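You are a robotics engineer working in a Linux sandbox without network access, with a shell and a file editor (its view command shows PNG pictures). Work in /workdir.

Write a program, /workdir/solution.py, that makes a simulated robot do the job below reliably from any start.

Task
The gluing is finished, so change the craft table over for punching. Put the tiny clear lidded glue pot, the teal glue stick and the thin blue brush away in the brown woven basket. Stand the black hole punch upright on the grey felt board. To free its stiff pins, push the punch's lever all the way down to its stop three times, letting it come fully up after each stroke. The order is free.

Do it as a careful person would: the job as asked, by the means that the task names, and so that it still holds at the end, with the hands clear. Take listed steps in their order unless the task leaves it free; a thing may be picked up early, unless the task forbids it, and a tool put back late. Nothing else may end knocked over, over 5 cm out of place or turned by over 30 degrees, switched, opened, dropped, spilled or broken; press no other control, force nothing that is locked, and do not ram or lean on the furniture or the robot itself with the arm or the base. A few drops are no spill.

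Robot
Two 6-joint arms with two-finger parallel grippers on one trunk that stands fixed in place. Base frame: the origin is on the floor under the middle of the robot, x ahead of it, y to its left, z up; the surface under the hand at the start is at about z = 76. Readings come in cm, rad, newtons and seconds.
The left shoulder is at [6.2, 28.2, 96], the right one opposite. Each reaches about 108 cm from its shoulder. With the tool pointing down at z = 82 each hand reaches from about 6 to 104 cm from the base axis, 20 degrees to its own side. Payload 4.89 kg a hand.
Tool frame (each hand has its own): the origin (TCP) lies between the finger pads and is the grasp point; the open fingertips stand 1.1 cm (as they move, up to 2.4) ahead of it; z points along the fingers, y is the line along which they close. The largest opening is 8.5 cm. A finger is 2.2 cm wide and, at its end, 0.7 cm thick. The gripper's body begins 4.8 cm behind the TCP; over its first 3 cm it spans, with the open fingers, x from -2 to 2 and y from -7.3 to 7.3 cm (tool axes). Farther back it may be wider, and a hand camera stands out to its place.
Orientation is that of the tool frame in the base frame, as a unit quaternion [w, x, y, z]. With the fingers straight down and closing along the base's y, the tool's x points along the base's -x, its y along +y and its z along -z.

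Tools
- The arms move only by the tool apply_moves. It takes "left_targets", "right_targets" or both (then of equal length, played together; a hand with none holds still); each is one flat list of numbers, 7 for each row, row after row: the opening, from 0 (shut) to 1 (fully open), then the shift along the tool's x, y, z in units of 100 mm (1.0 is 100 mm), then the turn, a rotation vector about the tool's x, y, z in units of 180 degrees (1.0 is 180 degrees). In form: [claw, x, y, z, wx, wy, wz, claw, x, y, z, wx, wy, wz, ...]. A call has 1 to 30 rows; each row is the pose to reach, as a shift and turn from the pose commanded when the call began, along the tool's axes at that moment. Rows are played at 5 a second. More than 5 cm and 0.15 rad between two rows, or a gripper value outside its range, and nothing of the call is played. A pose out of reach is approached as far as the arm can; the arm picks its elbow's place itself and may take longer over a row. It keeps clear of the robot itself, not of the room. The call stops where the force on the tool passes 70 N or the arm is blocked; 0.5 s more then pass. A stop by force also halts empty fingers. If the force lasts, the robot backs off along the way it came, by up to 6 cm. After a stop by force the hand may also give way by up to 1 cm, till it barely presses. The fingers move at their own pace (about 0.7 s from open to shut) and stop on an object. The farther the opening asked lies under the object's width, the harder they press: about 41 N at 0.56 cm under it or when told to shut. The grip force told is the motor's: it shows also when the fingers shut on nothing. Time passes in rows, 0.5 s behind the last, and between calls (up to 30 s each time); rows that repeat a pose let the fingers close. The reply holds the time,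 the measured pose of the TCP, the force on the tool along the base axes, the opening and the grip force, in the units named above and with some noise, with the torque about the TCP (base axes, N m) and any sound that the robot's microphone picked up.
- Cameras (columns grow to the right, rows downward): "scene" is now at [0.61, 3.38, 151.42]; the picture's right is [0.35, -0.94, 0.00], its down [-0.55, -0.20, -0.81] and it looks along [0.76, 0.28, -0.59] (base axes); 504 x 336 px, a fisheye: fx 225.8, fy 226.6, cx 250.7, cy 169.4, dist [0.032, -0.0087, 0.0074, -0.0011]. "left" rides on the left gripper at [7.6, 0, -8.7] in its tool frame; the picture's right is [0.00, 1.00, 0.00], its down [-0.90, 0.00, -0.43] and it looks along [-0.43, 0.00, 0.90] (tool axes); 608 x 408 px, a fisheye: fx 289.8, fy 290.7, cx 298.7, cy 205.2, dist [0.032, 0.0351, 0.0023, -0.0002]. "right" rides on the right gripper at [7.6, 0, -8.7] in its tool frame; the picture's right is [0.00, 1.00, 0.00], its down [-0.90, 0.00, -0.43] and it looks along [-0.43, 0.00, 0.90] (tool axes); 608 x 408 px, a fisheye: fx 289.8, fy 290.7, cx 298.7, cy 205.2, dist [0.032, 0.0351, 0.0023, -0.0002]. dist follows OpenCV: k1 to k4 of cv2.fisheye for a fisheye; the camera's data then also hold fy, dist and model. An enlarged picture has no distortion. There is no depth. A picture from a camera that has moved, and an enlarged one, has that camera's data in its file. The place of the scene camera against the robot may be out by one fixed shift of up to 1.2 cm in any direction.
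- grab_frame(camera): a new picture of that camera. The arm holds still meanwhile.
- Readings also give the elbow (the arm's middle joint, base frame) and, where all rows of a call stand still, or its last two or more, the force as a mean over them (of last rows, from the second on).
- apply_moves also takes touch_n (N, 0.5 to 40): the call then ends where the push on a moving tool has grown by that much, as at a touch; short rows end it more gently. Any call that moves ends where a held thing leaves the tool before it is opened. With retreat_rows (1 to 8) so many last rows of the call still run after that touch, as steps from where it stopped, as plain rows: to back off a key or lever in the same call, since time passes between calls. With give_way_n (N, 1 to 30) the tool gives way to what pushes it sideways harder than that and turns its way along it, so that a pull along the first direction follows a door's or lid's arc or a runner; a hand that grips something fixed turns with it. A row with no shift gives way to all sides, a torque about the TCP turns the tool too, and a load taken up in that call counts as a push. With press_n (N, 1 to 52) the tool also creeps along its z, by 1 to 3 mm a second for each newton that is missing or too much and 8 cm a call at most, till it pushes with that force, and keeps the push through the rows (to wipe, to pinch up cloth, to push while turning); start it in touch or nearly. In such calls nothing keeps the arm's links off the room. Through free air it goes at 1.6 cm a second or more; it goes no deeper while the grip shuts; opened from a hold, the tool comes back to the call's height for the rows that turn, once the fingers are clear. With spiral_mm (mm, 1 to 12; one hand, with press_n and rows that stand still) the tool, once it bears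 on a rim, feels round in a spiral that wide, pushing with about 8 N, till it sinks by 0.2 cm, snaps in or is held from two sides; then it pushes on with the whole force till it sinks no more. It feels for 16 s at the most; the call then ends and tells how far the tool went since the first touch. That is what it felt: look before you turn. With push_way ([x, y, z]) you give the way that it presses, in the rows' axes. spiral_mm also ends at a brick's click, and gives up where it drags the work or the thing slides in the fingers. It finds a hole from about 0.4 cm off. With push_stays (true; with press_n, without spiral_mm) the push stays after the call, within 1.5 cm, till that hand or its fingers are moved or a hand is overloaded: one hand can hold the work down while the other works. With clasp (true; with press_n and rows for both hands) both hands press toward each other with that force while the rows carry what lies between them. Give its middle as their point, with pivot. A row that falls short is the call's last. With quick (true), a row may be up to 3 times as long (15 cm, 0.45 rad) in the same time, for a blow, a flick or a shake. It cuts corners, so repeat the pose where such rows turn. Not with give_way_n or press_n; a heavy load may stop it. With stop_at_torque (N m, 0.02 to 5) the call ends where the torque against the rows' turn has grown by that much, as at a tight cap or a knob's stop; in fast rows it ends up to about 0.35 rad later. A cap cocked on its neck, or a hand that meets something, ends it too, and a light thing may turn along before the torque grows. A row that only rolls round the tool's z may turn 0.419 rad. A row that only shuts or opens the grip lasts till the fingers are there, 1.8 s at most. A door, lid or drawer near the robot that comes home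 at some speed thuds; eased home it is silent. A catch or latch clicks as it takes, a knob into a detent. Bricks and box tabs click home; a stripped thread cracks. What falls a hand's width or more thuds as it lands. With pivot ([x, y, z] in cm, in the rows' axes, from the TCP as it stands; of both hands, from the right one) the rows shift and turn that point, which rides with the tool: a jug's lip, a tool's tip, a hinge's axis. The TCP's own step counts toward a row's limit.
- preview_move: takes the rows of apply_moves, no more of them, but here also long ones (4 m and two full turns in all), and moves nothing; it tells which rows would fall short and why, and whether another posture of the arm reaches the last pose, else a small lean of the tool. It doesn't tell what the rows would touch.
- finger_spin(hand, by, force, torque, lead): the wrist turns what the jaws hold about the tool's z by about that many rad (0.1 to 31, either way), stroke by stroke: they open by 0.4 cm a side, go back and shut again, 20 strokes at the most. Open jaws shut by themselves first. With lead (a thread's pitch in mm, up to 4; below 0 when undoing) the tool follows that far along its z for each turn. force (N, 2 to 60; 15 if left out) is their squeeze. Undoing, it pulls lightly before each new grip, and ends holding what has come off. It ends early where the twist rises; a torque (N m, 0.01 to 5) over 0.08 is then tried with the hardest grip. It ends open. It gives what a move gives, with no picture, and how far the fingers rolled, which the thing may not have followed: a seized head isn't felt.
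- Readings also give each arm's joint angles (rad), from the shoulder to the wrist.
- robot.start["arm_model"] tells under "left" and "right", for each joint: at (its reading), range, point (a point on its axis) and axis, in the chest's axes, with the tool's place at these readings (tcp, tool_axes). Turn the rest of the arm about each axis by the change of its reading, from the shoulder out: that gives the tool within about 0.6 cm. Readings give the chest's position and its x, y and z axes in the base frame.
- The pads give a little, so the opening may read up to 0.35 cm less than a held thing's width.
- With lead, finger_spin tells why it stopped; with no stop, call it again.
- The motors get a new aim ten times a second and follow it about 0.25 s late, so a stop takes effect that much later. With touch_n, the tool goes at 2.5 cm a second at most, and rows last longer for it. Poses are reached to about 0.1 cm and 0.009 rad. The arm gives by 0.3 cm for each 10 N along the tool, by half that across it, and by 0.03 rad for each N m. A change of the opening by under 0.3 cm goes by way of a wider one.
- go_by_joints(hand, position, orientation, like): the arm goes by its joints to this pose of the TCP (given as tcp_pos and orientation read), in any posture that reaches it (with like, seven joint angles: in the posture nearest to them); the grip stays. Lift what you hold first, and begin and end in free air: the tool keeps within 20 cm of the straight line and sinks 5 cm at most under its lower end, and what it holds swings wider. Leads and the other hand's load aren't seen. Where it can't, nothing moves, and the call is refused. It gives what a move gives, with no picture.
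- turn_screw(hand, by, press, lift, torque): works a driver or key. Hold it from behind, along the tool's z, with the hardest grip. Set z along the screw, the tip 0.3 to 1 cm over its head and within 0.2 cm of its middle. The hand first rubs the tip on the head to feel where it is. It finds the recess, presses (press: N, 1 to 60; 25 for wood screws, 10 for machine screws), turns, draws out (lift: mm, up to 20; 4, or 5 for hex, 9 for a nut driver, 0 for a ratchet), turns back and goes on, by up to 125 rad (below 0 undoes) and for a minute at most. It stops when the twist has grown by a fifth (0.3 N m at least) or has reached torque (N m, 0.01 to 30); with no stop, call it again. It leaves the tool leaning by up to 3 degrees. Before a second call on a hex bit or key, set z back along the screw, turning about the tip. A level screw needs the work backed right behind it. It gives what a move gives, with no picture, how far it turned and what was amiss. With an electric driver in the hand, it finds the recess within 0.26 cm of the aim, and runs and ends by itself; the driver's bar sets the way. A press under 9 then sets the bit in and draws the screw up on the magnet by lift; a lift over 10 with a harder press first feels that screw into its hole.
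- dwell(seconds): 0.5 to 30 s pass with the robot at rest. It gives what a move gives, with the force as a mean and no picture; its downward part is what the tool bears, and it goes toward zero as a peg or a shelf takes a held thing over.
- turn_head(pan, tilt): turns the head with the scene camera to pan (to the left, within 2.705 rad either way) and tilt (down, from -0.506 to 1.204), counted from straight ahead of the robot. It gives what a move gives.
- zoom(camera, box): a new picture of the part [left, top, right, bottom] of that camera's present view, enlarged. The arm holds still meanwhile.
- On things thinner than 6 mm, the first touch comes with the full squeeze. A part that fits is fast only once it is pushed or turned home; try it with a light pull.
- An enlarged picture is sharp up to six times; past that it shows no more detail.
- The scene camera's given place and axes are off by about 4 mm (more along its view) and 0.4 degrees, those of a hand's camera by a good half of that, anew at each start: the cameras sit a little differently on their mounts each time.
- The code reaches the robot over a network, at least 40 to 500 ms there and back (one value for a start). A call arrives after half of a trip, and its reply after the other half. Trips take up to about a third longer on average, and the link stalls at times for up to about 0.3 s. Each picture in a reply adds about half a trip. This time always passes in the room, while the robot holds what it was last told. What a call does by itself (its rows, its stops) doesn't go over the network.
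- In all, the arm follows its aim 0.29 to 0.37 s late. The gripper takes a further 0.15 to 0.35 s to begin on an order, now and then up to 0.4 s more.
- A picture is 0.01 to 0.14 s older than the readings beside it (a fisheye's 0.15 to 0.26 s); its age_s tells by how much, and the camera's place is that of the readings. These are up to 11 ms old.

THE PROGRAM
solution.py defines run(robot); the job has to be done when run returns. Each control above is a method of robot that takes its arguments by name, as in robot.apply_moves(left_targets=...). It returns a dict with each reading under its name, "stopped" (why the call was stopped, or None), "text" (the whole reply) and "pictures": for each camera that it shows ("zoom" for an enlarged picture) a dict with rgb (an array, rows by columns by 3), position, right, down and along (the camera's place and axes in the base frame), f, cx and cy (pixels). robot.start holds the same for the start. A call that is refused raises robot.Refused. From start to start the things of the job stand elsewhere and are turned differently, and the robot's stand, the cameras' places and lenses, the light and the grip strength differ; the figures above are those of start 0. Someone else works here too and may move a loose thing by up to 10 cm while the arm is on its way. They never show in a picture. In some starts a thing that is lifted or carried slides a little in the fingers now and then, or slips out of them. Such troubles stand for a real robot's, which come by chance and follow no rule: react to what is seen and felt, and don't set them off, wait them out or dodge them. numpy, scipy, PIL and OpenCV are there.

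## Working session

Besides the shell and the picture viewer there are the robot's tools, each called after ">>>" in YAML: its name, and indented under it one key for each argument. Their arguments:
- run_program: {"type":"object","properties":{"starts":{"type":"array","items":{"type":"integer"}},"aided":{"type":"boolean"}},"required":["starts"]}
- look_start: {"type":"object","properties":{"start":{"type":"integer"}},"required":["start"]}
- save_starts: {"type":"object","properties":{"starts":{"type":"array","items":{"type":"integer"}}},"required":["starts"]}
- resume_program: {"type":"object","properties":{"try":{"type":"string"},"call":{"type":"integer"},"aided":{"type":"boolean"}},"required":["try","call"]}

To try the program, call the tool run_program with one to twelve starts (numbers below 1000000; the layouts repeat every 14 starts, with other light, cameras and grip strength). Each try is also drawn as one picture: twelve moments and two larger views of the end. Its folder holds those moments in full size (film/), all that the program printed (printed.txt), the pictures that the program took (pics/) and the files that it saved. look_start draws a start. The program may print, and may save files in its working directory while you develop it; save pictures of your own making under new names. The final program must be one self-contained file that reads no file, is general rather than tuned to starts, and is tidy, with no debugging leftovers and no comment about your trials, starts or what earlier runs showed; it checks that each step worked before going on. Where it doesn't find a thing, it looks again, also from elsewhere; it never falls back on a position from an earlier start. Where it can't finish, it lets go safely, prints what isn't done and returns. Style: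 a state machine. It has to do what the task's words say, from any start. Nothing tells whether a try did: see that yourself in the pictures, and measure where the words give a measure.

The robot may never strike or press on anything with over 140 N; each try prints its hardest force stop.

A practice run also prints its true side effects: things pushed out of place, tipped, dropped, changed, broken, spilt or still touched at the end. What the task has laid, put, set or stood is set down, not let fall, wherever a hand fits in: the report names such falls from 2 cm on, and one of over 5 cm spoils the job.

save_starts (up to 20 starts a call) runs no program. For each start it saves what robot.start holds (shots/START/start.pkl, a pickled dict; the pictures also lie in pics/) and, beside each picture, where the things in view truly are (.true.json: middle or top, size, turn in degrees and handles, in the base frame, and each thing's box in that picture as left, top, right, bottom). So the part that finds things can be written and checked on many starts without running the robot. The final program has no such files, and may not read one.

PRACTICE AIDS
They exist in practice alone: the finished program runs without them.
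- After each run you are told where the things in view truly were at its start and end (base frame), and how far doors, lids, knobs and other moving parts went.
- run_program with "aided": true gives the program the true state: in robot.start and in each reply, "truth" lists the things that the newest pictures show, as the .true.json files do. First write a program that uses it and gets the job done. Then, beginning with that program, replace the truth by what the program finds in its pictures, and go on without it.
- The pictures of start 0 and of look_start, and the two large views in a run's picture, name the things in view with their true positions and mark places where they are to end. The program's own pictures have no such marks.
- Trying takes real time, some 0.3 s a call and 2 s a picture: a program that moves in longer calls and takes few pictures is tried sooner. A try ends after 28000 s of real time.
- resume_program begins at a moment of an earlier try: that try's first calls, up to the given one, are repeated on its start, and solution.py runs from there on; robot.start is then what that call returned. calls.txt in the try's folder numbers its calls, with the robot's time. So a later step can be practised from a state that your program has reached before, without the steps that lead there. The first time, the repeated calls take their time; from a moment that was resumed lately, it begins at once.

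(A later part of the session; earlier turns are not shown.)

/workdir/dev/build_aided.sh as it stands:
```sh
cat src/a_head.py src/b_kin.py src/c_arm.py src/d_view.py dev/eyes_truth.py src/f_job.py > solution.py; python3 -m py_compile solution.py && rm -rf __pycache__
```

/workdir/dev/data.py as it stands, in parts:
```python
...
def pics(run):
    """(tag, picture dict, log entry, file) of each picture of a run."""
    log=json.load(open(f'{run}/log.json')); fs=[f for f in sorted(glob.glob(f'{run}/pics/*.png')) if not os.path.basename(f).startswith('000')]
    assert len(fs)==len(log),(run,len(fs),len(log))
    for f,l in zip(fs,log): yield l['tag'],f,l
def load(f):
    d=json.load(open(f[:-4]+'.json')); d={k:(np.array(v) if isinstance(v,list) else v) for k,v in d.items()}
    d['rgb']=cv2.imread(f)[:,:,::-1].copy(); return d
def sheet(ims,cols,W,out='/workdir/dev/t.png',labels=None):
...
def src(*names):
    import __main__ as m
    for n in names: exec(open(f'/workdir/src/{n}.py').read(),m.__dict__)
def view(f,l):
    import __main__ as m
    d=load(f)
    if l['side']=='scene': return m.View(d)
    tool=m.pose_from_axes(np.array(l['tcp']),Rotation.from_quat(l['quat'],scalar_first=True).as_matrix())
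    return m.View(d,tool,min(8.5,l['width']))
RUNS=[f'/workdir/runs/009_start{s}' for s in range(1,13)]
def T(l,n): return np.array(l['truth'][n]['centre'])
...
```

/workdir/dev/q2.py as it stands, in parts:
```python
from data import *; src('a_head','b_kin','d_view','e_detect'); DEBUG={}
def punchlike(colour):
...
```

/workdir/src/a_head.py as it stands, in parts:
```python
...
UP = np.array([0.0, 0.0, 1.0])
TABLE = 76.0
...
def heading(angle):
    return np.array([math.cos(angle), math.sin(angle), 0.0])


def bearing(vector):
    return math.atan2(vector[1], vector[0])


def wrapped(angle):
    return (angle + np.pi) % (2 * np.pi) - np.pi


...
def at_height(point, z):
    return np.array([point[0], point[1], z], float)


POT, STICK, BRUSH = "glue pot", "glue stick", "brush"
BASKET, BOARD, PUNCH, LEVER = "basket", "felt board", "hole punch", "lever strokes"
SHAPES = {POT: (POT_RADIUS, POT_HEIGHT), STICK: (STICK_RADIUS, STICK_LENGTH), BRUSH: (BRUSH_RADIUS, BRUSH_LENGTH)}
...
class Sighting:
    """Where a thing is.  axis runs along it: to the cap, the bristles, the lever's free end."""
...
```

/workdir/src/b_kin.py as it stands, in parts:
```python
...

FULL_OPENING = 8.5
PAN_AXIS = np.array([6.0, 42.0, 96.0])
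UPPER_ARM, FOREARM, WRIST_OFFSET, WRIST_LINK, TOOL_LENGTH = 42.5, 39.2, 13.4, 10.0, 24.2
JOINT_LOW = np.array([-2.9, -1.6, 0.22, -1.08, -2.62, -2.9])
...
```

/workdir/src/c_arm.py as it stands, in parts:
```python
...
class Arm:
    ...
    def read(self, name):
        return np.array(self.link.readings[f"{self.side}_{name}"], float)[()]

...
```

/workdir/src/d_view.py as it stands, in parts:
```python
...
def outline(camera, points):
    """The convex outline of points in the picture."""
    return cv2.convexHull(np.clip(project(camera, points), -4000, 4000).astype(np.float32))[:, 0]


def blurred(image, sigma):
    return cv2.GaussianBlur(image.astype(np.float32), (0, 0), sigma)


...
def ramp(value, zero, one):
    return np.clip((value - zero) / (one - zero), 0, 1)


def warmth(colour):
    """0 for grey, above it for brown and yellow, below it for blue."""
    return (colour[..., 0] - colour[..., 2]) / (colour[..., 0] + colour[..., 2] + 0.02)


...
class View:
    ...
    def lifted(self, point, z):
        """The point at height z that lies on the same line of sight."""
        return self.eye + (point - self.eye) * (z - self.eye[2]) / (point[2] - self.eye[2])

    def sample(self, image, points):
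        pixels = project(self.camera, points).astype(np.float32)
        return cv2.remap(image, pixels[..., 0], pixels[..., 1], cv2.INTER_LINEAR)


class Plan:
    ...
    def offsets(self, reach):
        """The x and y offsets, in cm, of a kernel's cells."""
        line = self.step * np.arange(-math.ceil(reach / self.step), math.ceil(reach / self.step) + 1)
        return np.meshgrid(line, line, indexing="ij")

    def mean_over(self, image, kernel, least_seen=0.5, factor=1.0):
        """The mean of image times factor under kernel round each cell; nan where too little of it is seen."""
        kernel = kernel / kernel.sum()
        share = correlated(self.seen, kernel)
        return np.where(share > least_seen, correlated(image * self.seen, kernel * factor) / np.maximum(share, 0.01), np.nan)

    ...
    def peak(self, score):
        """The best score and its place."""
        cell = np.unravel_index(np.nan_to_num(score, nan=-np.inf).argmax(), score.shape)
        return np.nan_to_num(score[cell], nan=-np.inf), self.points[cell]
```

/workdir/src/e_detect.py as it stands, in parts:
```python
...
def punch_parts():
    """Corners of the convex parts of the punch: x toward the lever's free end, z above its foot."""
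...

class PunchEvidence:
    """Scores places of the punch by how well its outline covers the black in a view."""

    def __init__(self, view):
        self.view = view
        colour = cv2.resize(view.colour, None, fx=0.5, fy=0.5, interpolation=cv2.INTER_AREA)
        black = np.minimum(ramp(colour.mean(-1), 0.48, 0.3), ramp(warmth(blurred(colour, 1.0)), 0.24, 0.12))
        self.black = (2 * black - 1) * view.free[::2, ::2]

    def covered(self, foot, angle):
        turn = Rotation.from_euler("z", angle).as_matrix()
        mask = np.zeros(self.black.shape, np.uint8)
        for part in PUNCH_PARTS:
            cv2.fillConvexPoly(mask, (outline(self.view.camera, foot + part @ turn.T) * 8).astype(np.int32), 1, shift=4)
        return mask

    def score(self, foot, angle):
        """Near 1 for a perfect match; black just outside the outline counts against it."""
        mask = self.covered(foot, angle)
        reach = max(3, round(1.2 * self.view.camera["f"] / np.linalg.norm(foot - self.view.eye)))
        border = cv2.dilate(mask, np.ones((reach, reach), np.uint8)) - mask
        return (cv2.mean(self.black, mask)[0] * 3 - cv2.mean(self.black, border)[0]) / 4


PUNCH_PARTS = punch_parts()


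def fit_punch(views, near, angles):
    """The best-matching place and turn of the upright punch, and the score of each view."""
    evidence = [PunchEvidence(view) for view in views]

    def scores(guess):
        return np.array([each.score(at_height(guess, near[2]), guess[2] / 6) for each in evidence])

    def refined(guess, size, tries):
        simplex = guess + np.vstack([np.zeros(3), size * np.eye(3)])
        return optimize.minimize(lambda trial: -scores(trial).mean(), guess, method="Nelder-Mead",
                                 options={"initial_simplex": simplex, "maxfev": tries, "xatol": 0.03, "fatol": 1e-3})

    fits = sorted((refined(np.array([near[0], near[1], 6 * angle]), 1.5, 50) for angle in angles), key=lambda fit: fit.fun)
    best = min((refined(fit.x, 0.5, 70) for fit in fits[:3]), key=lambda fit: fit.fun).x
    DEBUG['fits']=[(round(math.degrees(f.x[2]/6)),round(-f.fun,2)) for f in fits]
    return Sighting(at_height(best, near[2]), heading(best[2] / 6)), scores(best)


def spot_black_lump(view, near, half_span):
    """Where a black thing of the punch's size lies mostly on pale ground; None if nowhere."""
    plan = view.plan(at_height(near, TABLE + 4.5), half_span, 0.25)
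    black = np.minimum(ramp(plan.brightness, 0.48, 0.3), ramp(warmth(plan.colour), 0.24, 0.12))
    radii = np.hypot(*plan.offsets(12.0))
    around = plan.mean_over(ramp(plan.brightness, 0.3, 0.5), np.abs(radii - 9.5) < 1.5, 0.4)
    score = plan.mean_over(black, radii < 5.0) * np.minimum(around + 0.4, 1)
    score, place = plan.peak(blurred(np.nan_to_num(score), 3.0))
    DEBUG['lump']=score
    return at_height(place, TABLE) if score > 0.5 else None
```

View /workdir/dev/t.png

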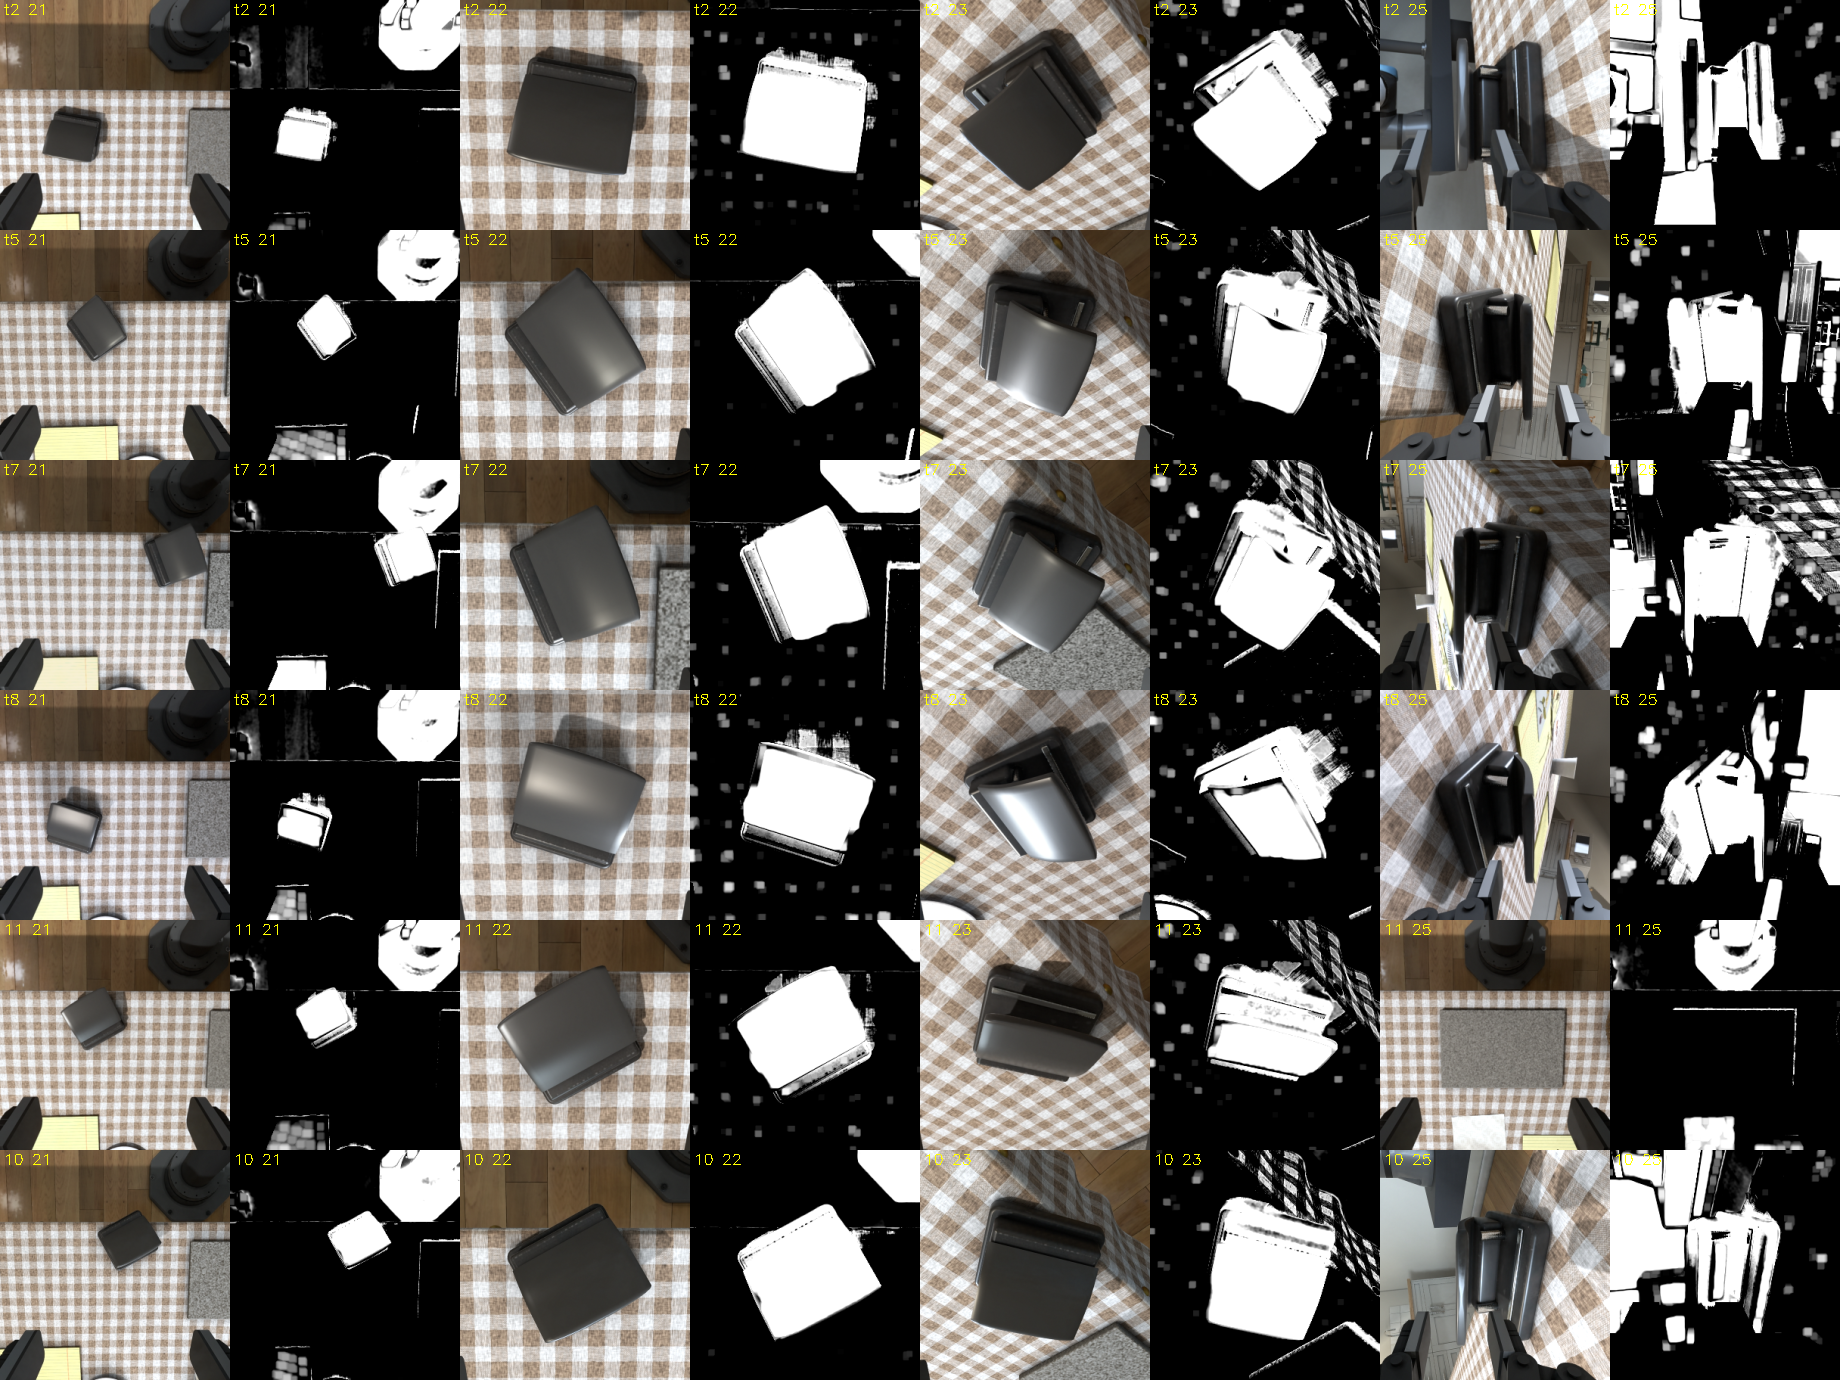

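```bash
cd /workdir; python3 - <<'E'
s=open('src/e_detect.py').read()
a=s.index('class PunchEvidence'); 
s=s[:a]+'''PUNCH_PARTS = punch_parts()


def punch_likeness(colour):
    """1 where a picture is untinted and either very dark or, like the glossy lever, without texture."""
    brightness = colour.mean(-1)
    level = np.log(brightness + 0.15)
    roughness = blurred(np.abs(blurred(level, 0.6) - blurred(level, 1.6)), 2.0)
    plain = ndimage.grey_dilation(ramp(roughness / np.percentile(roughness, 60), 0.42, 0.22), size=7)
    return np.minimum(np.maximum(plain, ramp(brightness, 0.33, 0.22)), ramp(warmth(blurred(colour, 1.0)), 0.24, 0.14))


class PunchEvidence:
    """Scores places of the punch by how well its outline follows the edges in a view."""

    def __init__(self, view, near):
        self.camera = view.camera
        colour = cv2.resize(view.colour, None, fx=0.5, fy=0.5, interpolation=cv2.INTER_AREA)
        self.free = view.free[::2, ::2].astype(np.float32)
        likeness = punch_likeness(colour)
        darkness = ramp(np.log(colour.mean(-1) + 0.03), -0.3, -1.7)
        pixels_per_cm = 0.5 * view.camera["f"] / np.linalg.norm(near - view.eye)
        self.contrast = (self.standing_out(likeness, 1.5 * pixels_per_cm) + self.standing_out(likeness, 0.35 * pixels_per_cm)
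                         + self.standing_out(darkness, 0.2 * pixels_per_cm)) / 3

    def standing_out(self, image, sigma):
        around = blurred(image * self.free, sigma) / np.maximum(blurred(self.free, sigma), 0.01)
        return (image - around) * self.free / (0.4 * sigma)

    def covered(self, foot, angle):
        turn = Rotation.from_euler("z", angle).as_matrix()
        mask = np.zeros(self.free.shape, np.uint8)
        for part in PUNCH_PARTS:
            corners = (outline(self.camera, foot + part @ turn.T) - 0.5) * 8
            cv2.fillConvexPoly(mask, corners.astype(np.int32), 1, shift=4)
        return mask

    def score(self, foot, angle):
        """Near 1 where all of the outline lies on edges of full contrast."""
        mask = self.covered(foot, angle)
        return cv2.mean(self.contrast, mask)[0] * math.sqrt(cv2.countNonZero(mask)) / 3.8


def fit_punch(views, near, angles):
    """The best-matching place and turn of the upright punch, and the score of each view."""
    evidence = [PunchEvidence(view, near) for view in views]

    def scores(guess):
        return np.array([each.score(at_height(guess, near[2]), guess[2] / 6) for each in evidence])

    def refined(guess, size, tries):
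        simplex = guess + np.vstack([np.zeros(3), size * np.eye(3)])
        return optimize.minimize(lambda trial: -scores(trial).mean(), guess, method="Nelder-Mead",
                                 options={"initial_simplex": simplex, "maxfev": tries, "xatol": 0.03, "fatol": 1e-3})

    fits = sorted((refined(np.array([near[0], near[1], 6 * angle]), 1.5, 60) for angle in angles), key=lambda fit: fit.fun)
    best = min((refined(fit.x, 0.5, 70) for fit in fits[:3]), key=lambda fit: fit.fun).x
    DEBUG['fits']=[(round(math.degrees(f.x[2]/6)),round(-f.fun,2)) for f in fits]
    return Sighting(at_height(best, near[2]), heading(best[2] / 6)), scores(best)


def spot_dark_lump(view, near, half_span):
    """Where a dark thing of the punch's size lies on the table; None if nowhere."""
    plan = view.plan(at_height(near, TABLE + 4.5), half_span, 0.25)
    half_size = cv2.resize(view.colour, None, fx=0.5, fy=0.5, interpolation=cv2.INTER_AREA)
    likeness = view.sample(cv2.resize(punch_likeness(half_size), view.free.shape[::-1]), plan.points)
    plan.seen &= np.linalg.norm(view.lifted(plan.points, 0.0)[..., :2], axis=-1) > FOOT_RADIUS
    radii = np.hypot(*plan.offsets(12.0))
    score = (plan.mean_over(likeness, radii < 5.5, 0.6) - plan.mean_over(likeness, np.abs(radii - 9.5) < 1.5, 0.3)
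             - plan.mean_over(ramp(plan.brightness, 0.6, 0.9), radii < 5.5))
    score, place = plan.peak(score)
    DEBUG['lump']=score
    return at_height(place, TABLE) if score > 0.45 else None
'''
open('src/e_detect.py','w').write(s)
s=open('src/d_view.py').read()
s=s.replace("""        return self.eye + (point - self.eye) * (z - self.eye[2]) / (point[2] - self.eye[2])""","""        return self.eye + (point - self.eye) * (z - self.eye[2]) / (point[..., 2:] - self.eye[2])""")
open('src/d_view.py','w').write(s)
s=open('src/b_kin.py').read()
s=s.replace("FULL_OPENING = 8.5\n","FULL_OPENING = 8.5\nFOOT_RADIUS = 27.0               # of the robot's dark stand on the floor\n")
open('src/b_kin.py','w').write(s)
E
cd dev; cat > p6.py <<'E'
from data import *; src('a_head','b_kin','d_view','e_detect'); DEBUG={}
import time; ims=[]
def rep(s,t,a,sc):
    d=s.centre-t; return f" | {d@heading(a):.2f} {d@heading(a+np.pi/2):.2f} {math.degrees(wrapped(bearing(s.axis)-a)):.1f} {sc}"
for r in RUNS:
    P=list(pics(r)); out=r[-3:]; i=21
    l=P[21][2]; t=T(l,'hole punch')-1.9*UP; v=view(*P[21][1:]); q=spot_dark_lump(v,np.array([52,-42,76.]),26); out+=f" lump {DEBUG['lump']:.2f} {(q-t)[:2]}"
    spot_dark_lump(view(*P[19][1:]),np.array([52,-6,76.]),26); out+=f" none {DEBUG['lump']:.2f}"
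    for i in (22,29):
        if i+2>=len(P) or not all(P[k][0]=='find hole punch' for k in range(i,i+3)): continue
        l=P[i][2]; t=T(l,'hole punch')-1.9*UP; V=[view(*P[k][1:]) for k in range(i,i+3)]; t0=time.time()
        s,sc=fit_punch(V,t+[1.2,-1,0],np.arange(8)*np.pi/4); a=math.radians(l['truth']['hole punch']['yaw']-90)
        out+=rep(s,t,a,sc)+f" alt {[f[1] for f in DEBUG['fits'] if abs(wrapped(math.radians(f[0])-a))>.5][:1]} {time.time()-t0:.1f}s"
    out+='\n      '
    for tag,f,l in P:
        if tag=='confirm hole punch':
            t=T(l,'hole punch')-1.9*UP; a=math.radians(l['truth']['hole punch']['yaw']-90)
            s,sc=fit_punch([view(f,l)],t,[a]); out+=f" w{l['width']:.0f}"+rep(s,t,a,sc)
    print(out)
E
python3 p6.py
```

```text
rt1 lump 0.86 [0.45 0.15] none 0.06 | -0.15 -0.20 0.8 [0.57 0.34 0.46] alt [np.float64(0.31)] 0.3s | 0.03 -0.15 0.3 [0.58 0.44 0.33] alt [np.float64(0.31)] 0.3s
       w4 | 0.13 3.22 5.5 [0.15] w0 | -0.15 -0.22 0.6 [0.45]
rt2 lump 0.96 [-1.   0.1] none 0.28 | -0.54 -0.07 0.3 [0.57 0.41 0.34] alt [np.float64(0.29)] 0.3s | -0.52 -0.01 1.0 [0.5  0.36 0.21] alt [np.float64(0.27)] 0.3s
       w4 | 0.04 0.29 2.2 [0.2] w0 | -0.72 0.12 0.2 [0.48]
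rt3 lump 0.88 [-0.15  0.9 ] none 0.28 | -0.00 -0.04 -0.2 [0.59 0.51 0.42] alt [np.float64(0.31)] 0.3s
       w4 | -0.24 0.46 0.4 [0.36] w4 | -0.14 0.63 0.4 [0.34] w4 | -0.23 0.49 0.6 [0.35] w4 | -0.21 0.50 0.1 [0.35] w0 | 0.14 0.04 0.1 [0.49]
rt4 lump 0.95 [-0.2  0.9] none 0.14 | -0.24 0.29 -1.4 [0.6  0.55 0.4 ] alt [np.float64(0.32)] 0.3s | -0.39 0.29 -0.9 [0.56 0.52 0.4 ] alt [np.float64(0.32)] 0.3s
       w4 | -0.51 0.54 -0.7 [0.23] w0 | -0.18 0.19 -0.8 [0.43]
rt5 lump 0.93 [-0.85 -0.25] none 0.13 | 0.04 0.46 -0.0 [0.52 0.33 0.29] alt [np.float64(0.26)] 0.3s
       w4 | 0.48 0.35 -1.9 [0.5]
rt6 lump 0.95 [-0.95  0.5 ] none 0.08 | -0.20 0.20 0.4 [0.58 0.57 0.35] alt [np.float64(0.34)] 0.3s | -0.33 -0.02 -0.3 [0.55 0.42 0.34] alt [np.float64(0.3)] 0.3s
       w4 | -0.12 -0.15 0.5 [0.29] w0 | -0.22 0.13 0.8 [0.42]
rt7 lump 0.94 [-0.6 -0.3] none 0.93 | -0.05 0.14 0.2 [0.52 0.36 0.37] alt [np.float64(0.28)] 0.3s
       w4 | -0.39 -0.17 4.2 [0.43] w4 | -0.35 -0.14 3.7 [0.42] w4 | -0.37 -0.17 3.7 [0.43] w4 | -0.32 -0.06 2.3 [0.43] w0 | -0.00 0.19 -0.3 [0.36]
rt8 lump 0.65 [-1.9  0.7] none 0.31 | 0.31 0.20 0.8 [0.37 0.41 0.34] alt [np.float64(0.21)] 0.3s
       w4 | 0.47 0.23 1.3 [0.41] w0 | 0.50 0.13 0.5 [0.32] w0 | 0.65 0.08 1.2 [0.29]
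rt9 lump 0.91 [0.1 0.9] none 0.12 | 0.09 0.08 0.8 [0.58 0.53 0.41] alt [np.float64(0.29)] 0.3s
       w0 | 0.02 0.06 0.2 [0.46]
t10 lump 0.90 [0.   0.25] none 0.07 | 0.05 0.05 -1.1 [0.61 0.44 0.39] alt [np.float64(0.31)] 0.3s | -0.09 0.21 -0.5 [0.59 0.48 0.34] alt [np.float64(0.33)] 0.3s
       w4 | 0.05 -0.16 0.8 [0.27] w0 | -0.07 0.09 0.2 [0.46]
t11 lump 0.92 [-0.6   0.35] none 0.13 | 0.17 0.01 0.3 [0.41 0.46 0.25] alt [np.float64(0.26)] 0.3s
       w0 | 0.28 0.02 -0.3 [0.3]
t12 lump 0.89 [0.3 0.1] none 0.02 | -0.13 -0.17 -0.6 [0.63 0.59 0.42] alt [np.float64(0.35)] 0.3s | -0.11 -0.10 -0.2 [0.59 0.45 0.38] alt [np.float64(0.3)] 0.3s
       w4 | -0.38 -0.09 0.3 [0.3] w0 | -0.11 -0.12 -0.0 [0.48]
```

```bash
cd /workdir/dev; cat > q1.py <<'E'
from data import *
import sys
idx=[int(a) for a in sys.argv[2].split(',')]; rs=[int(a) for a in sys.argv[1].split(',')]
ims=[];lab=[]
for k in rs:
    r=RUNS[k-1]; P=list(pics(r))
    for i in idx:
        ims.append(load(P[i][1])['rgb']); lab.append(f'{k} {i}')
sheet(ims,int(sys.argv[3]),1800//int(sys.argv[3]),labels=lab)
E
python3 q1.py 1,2,5,8,9,11 0,9,10,14,15,18 6
```

```text
(no output)
```

View /workdir/dev/t.png

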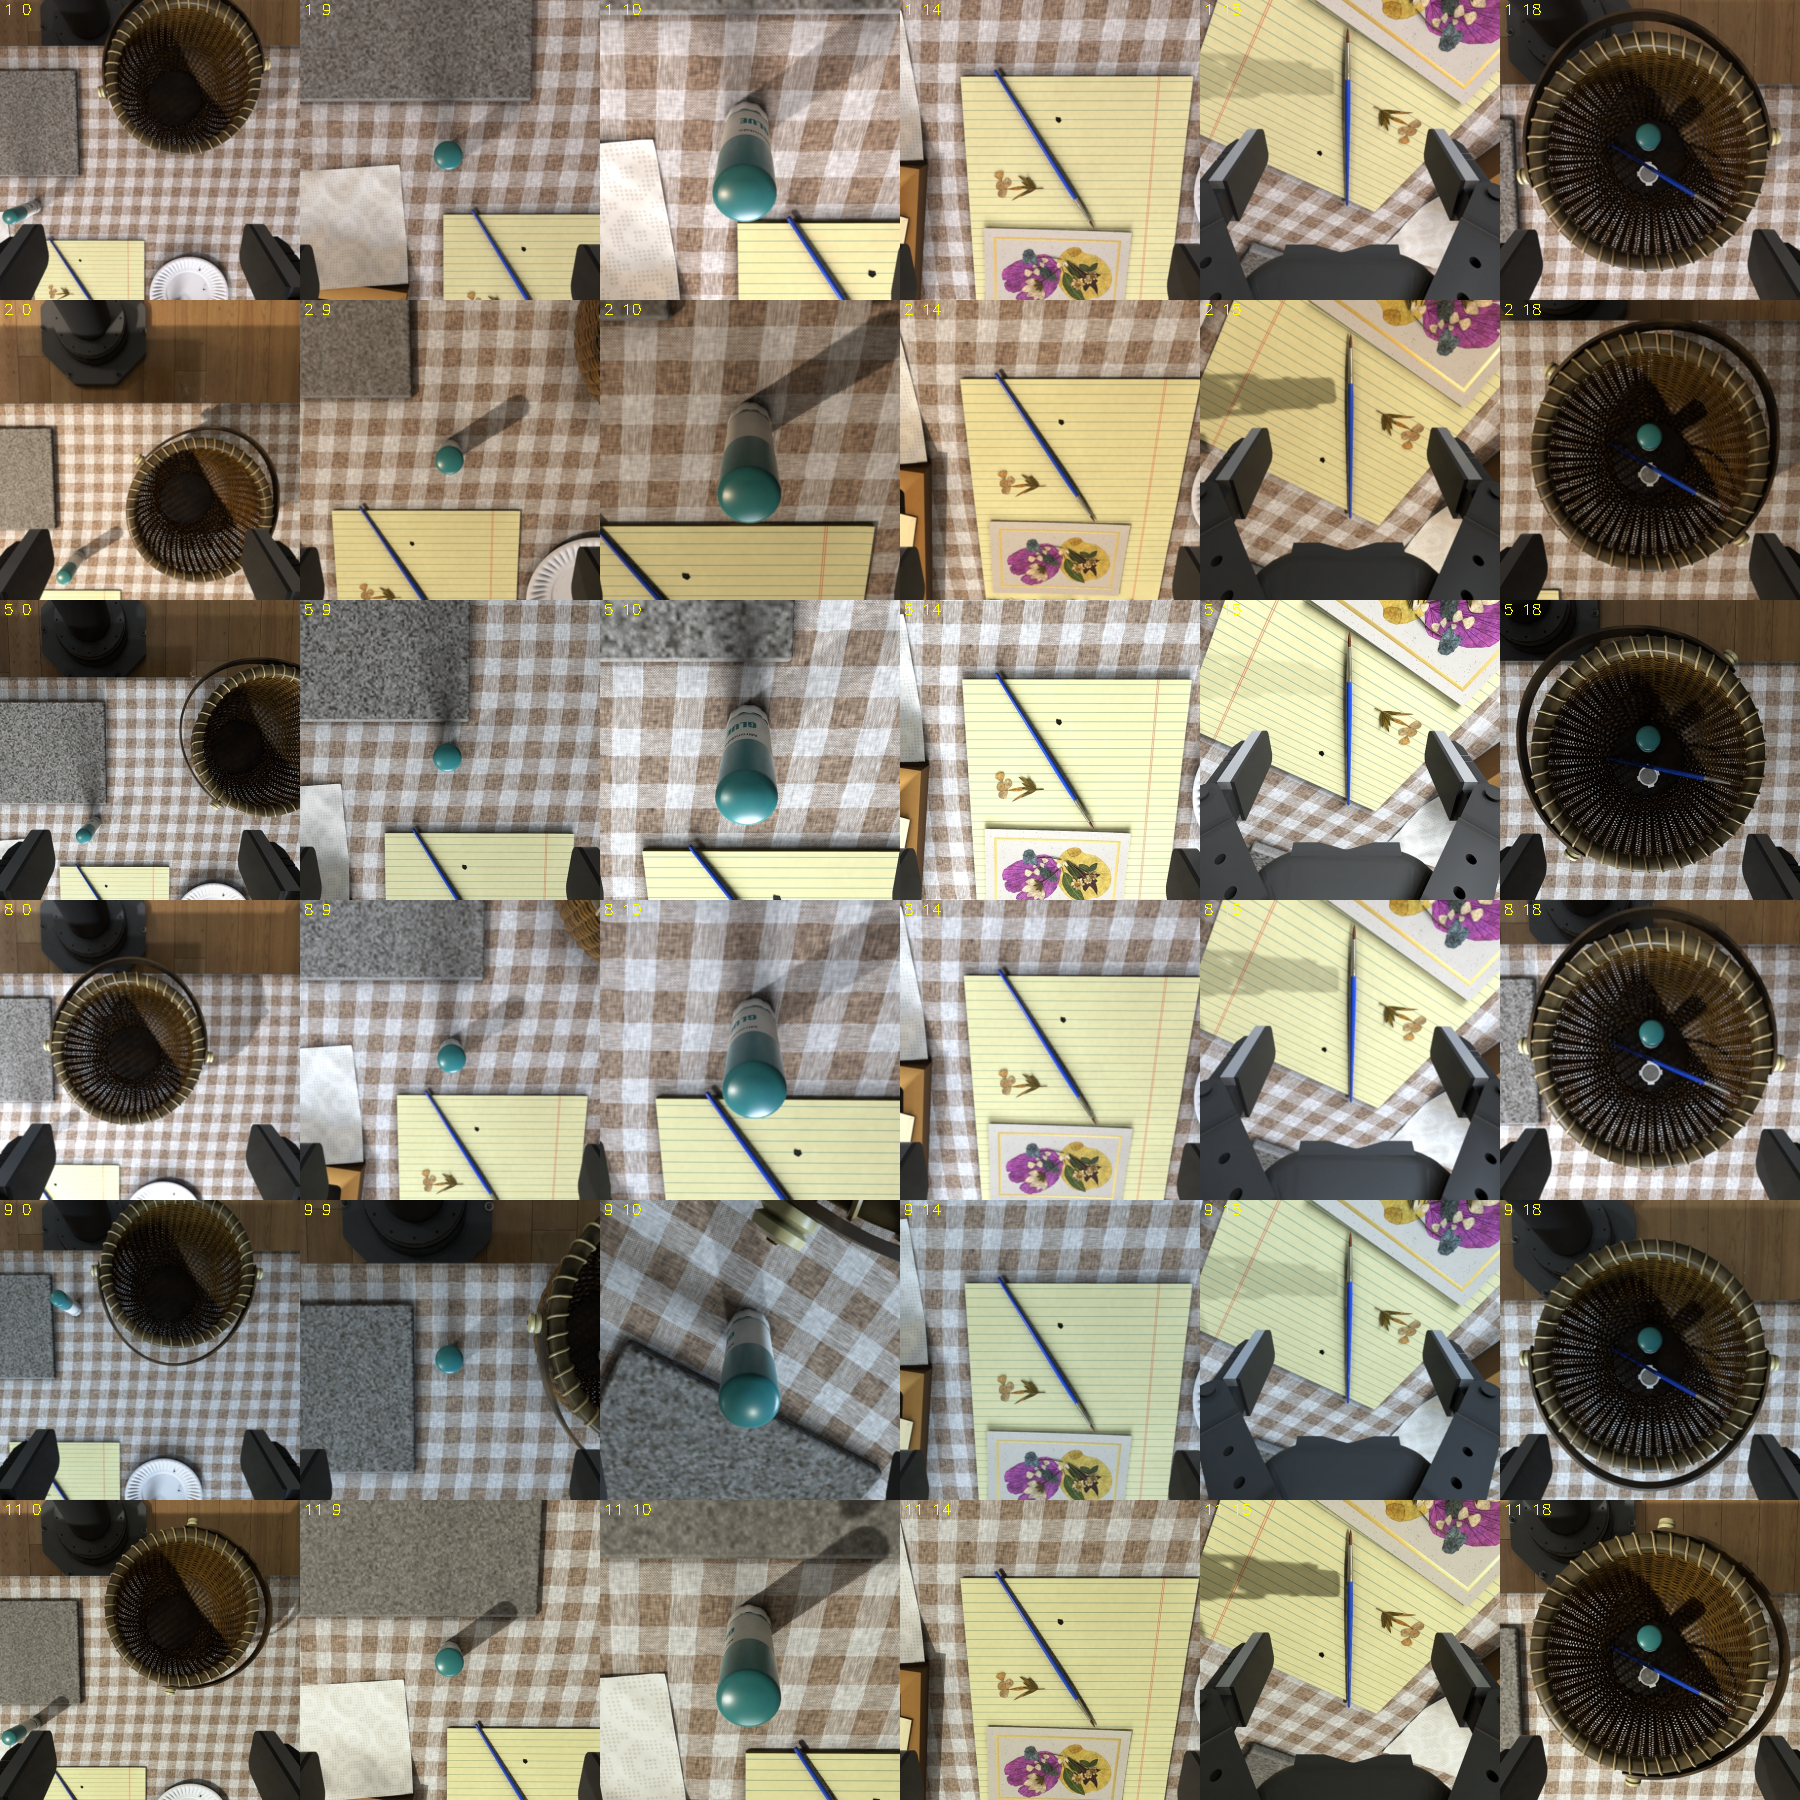

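```bash
cd /workdir/dev; python3 q1.py 1,2,5,8 2,4,5,7,12,17 6
```

```text
(no output)
```

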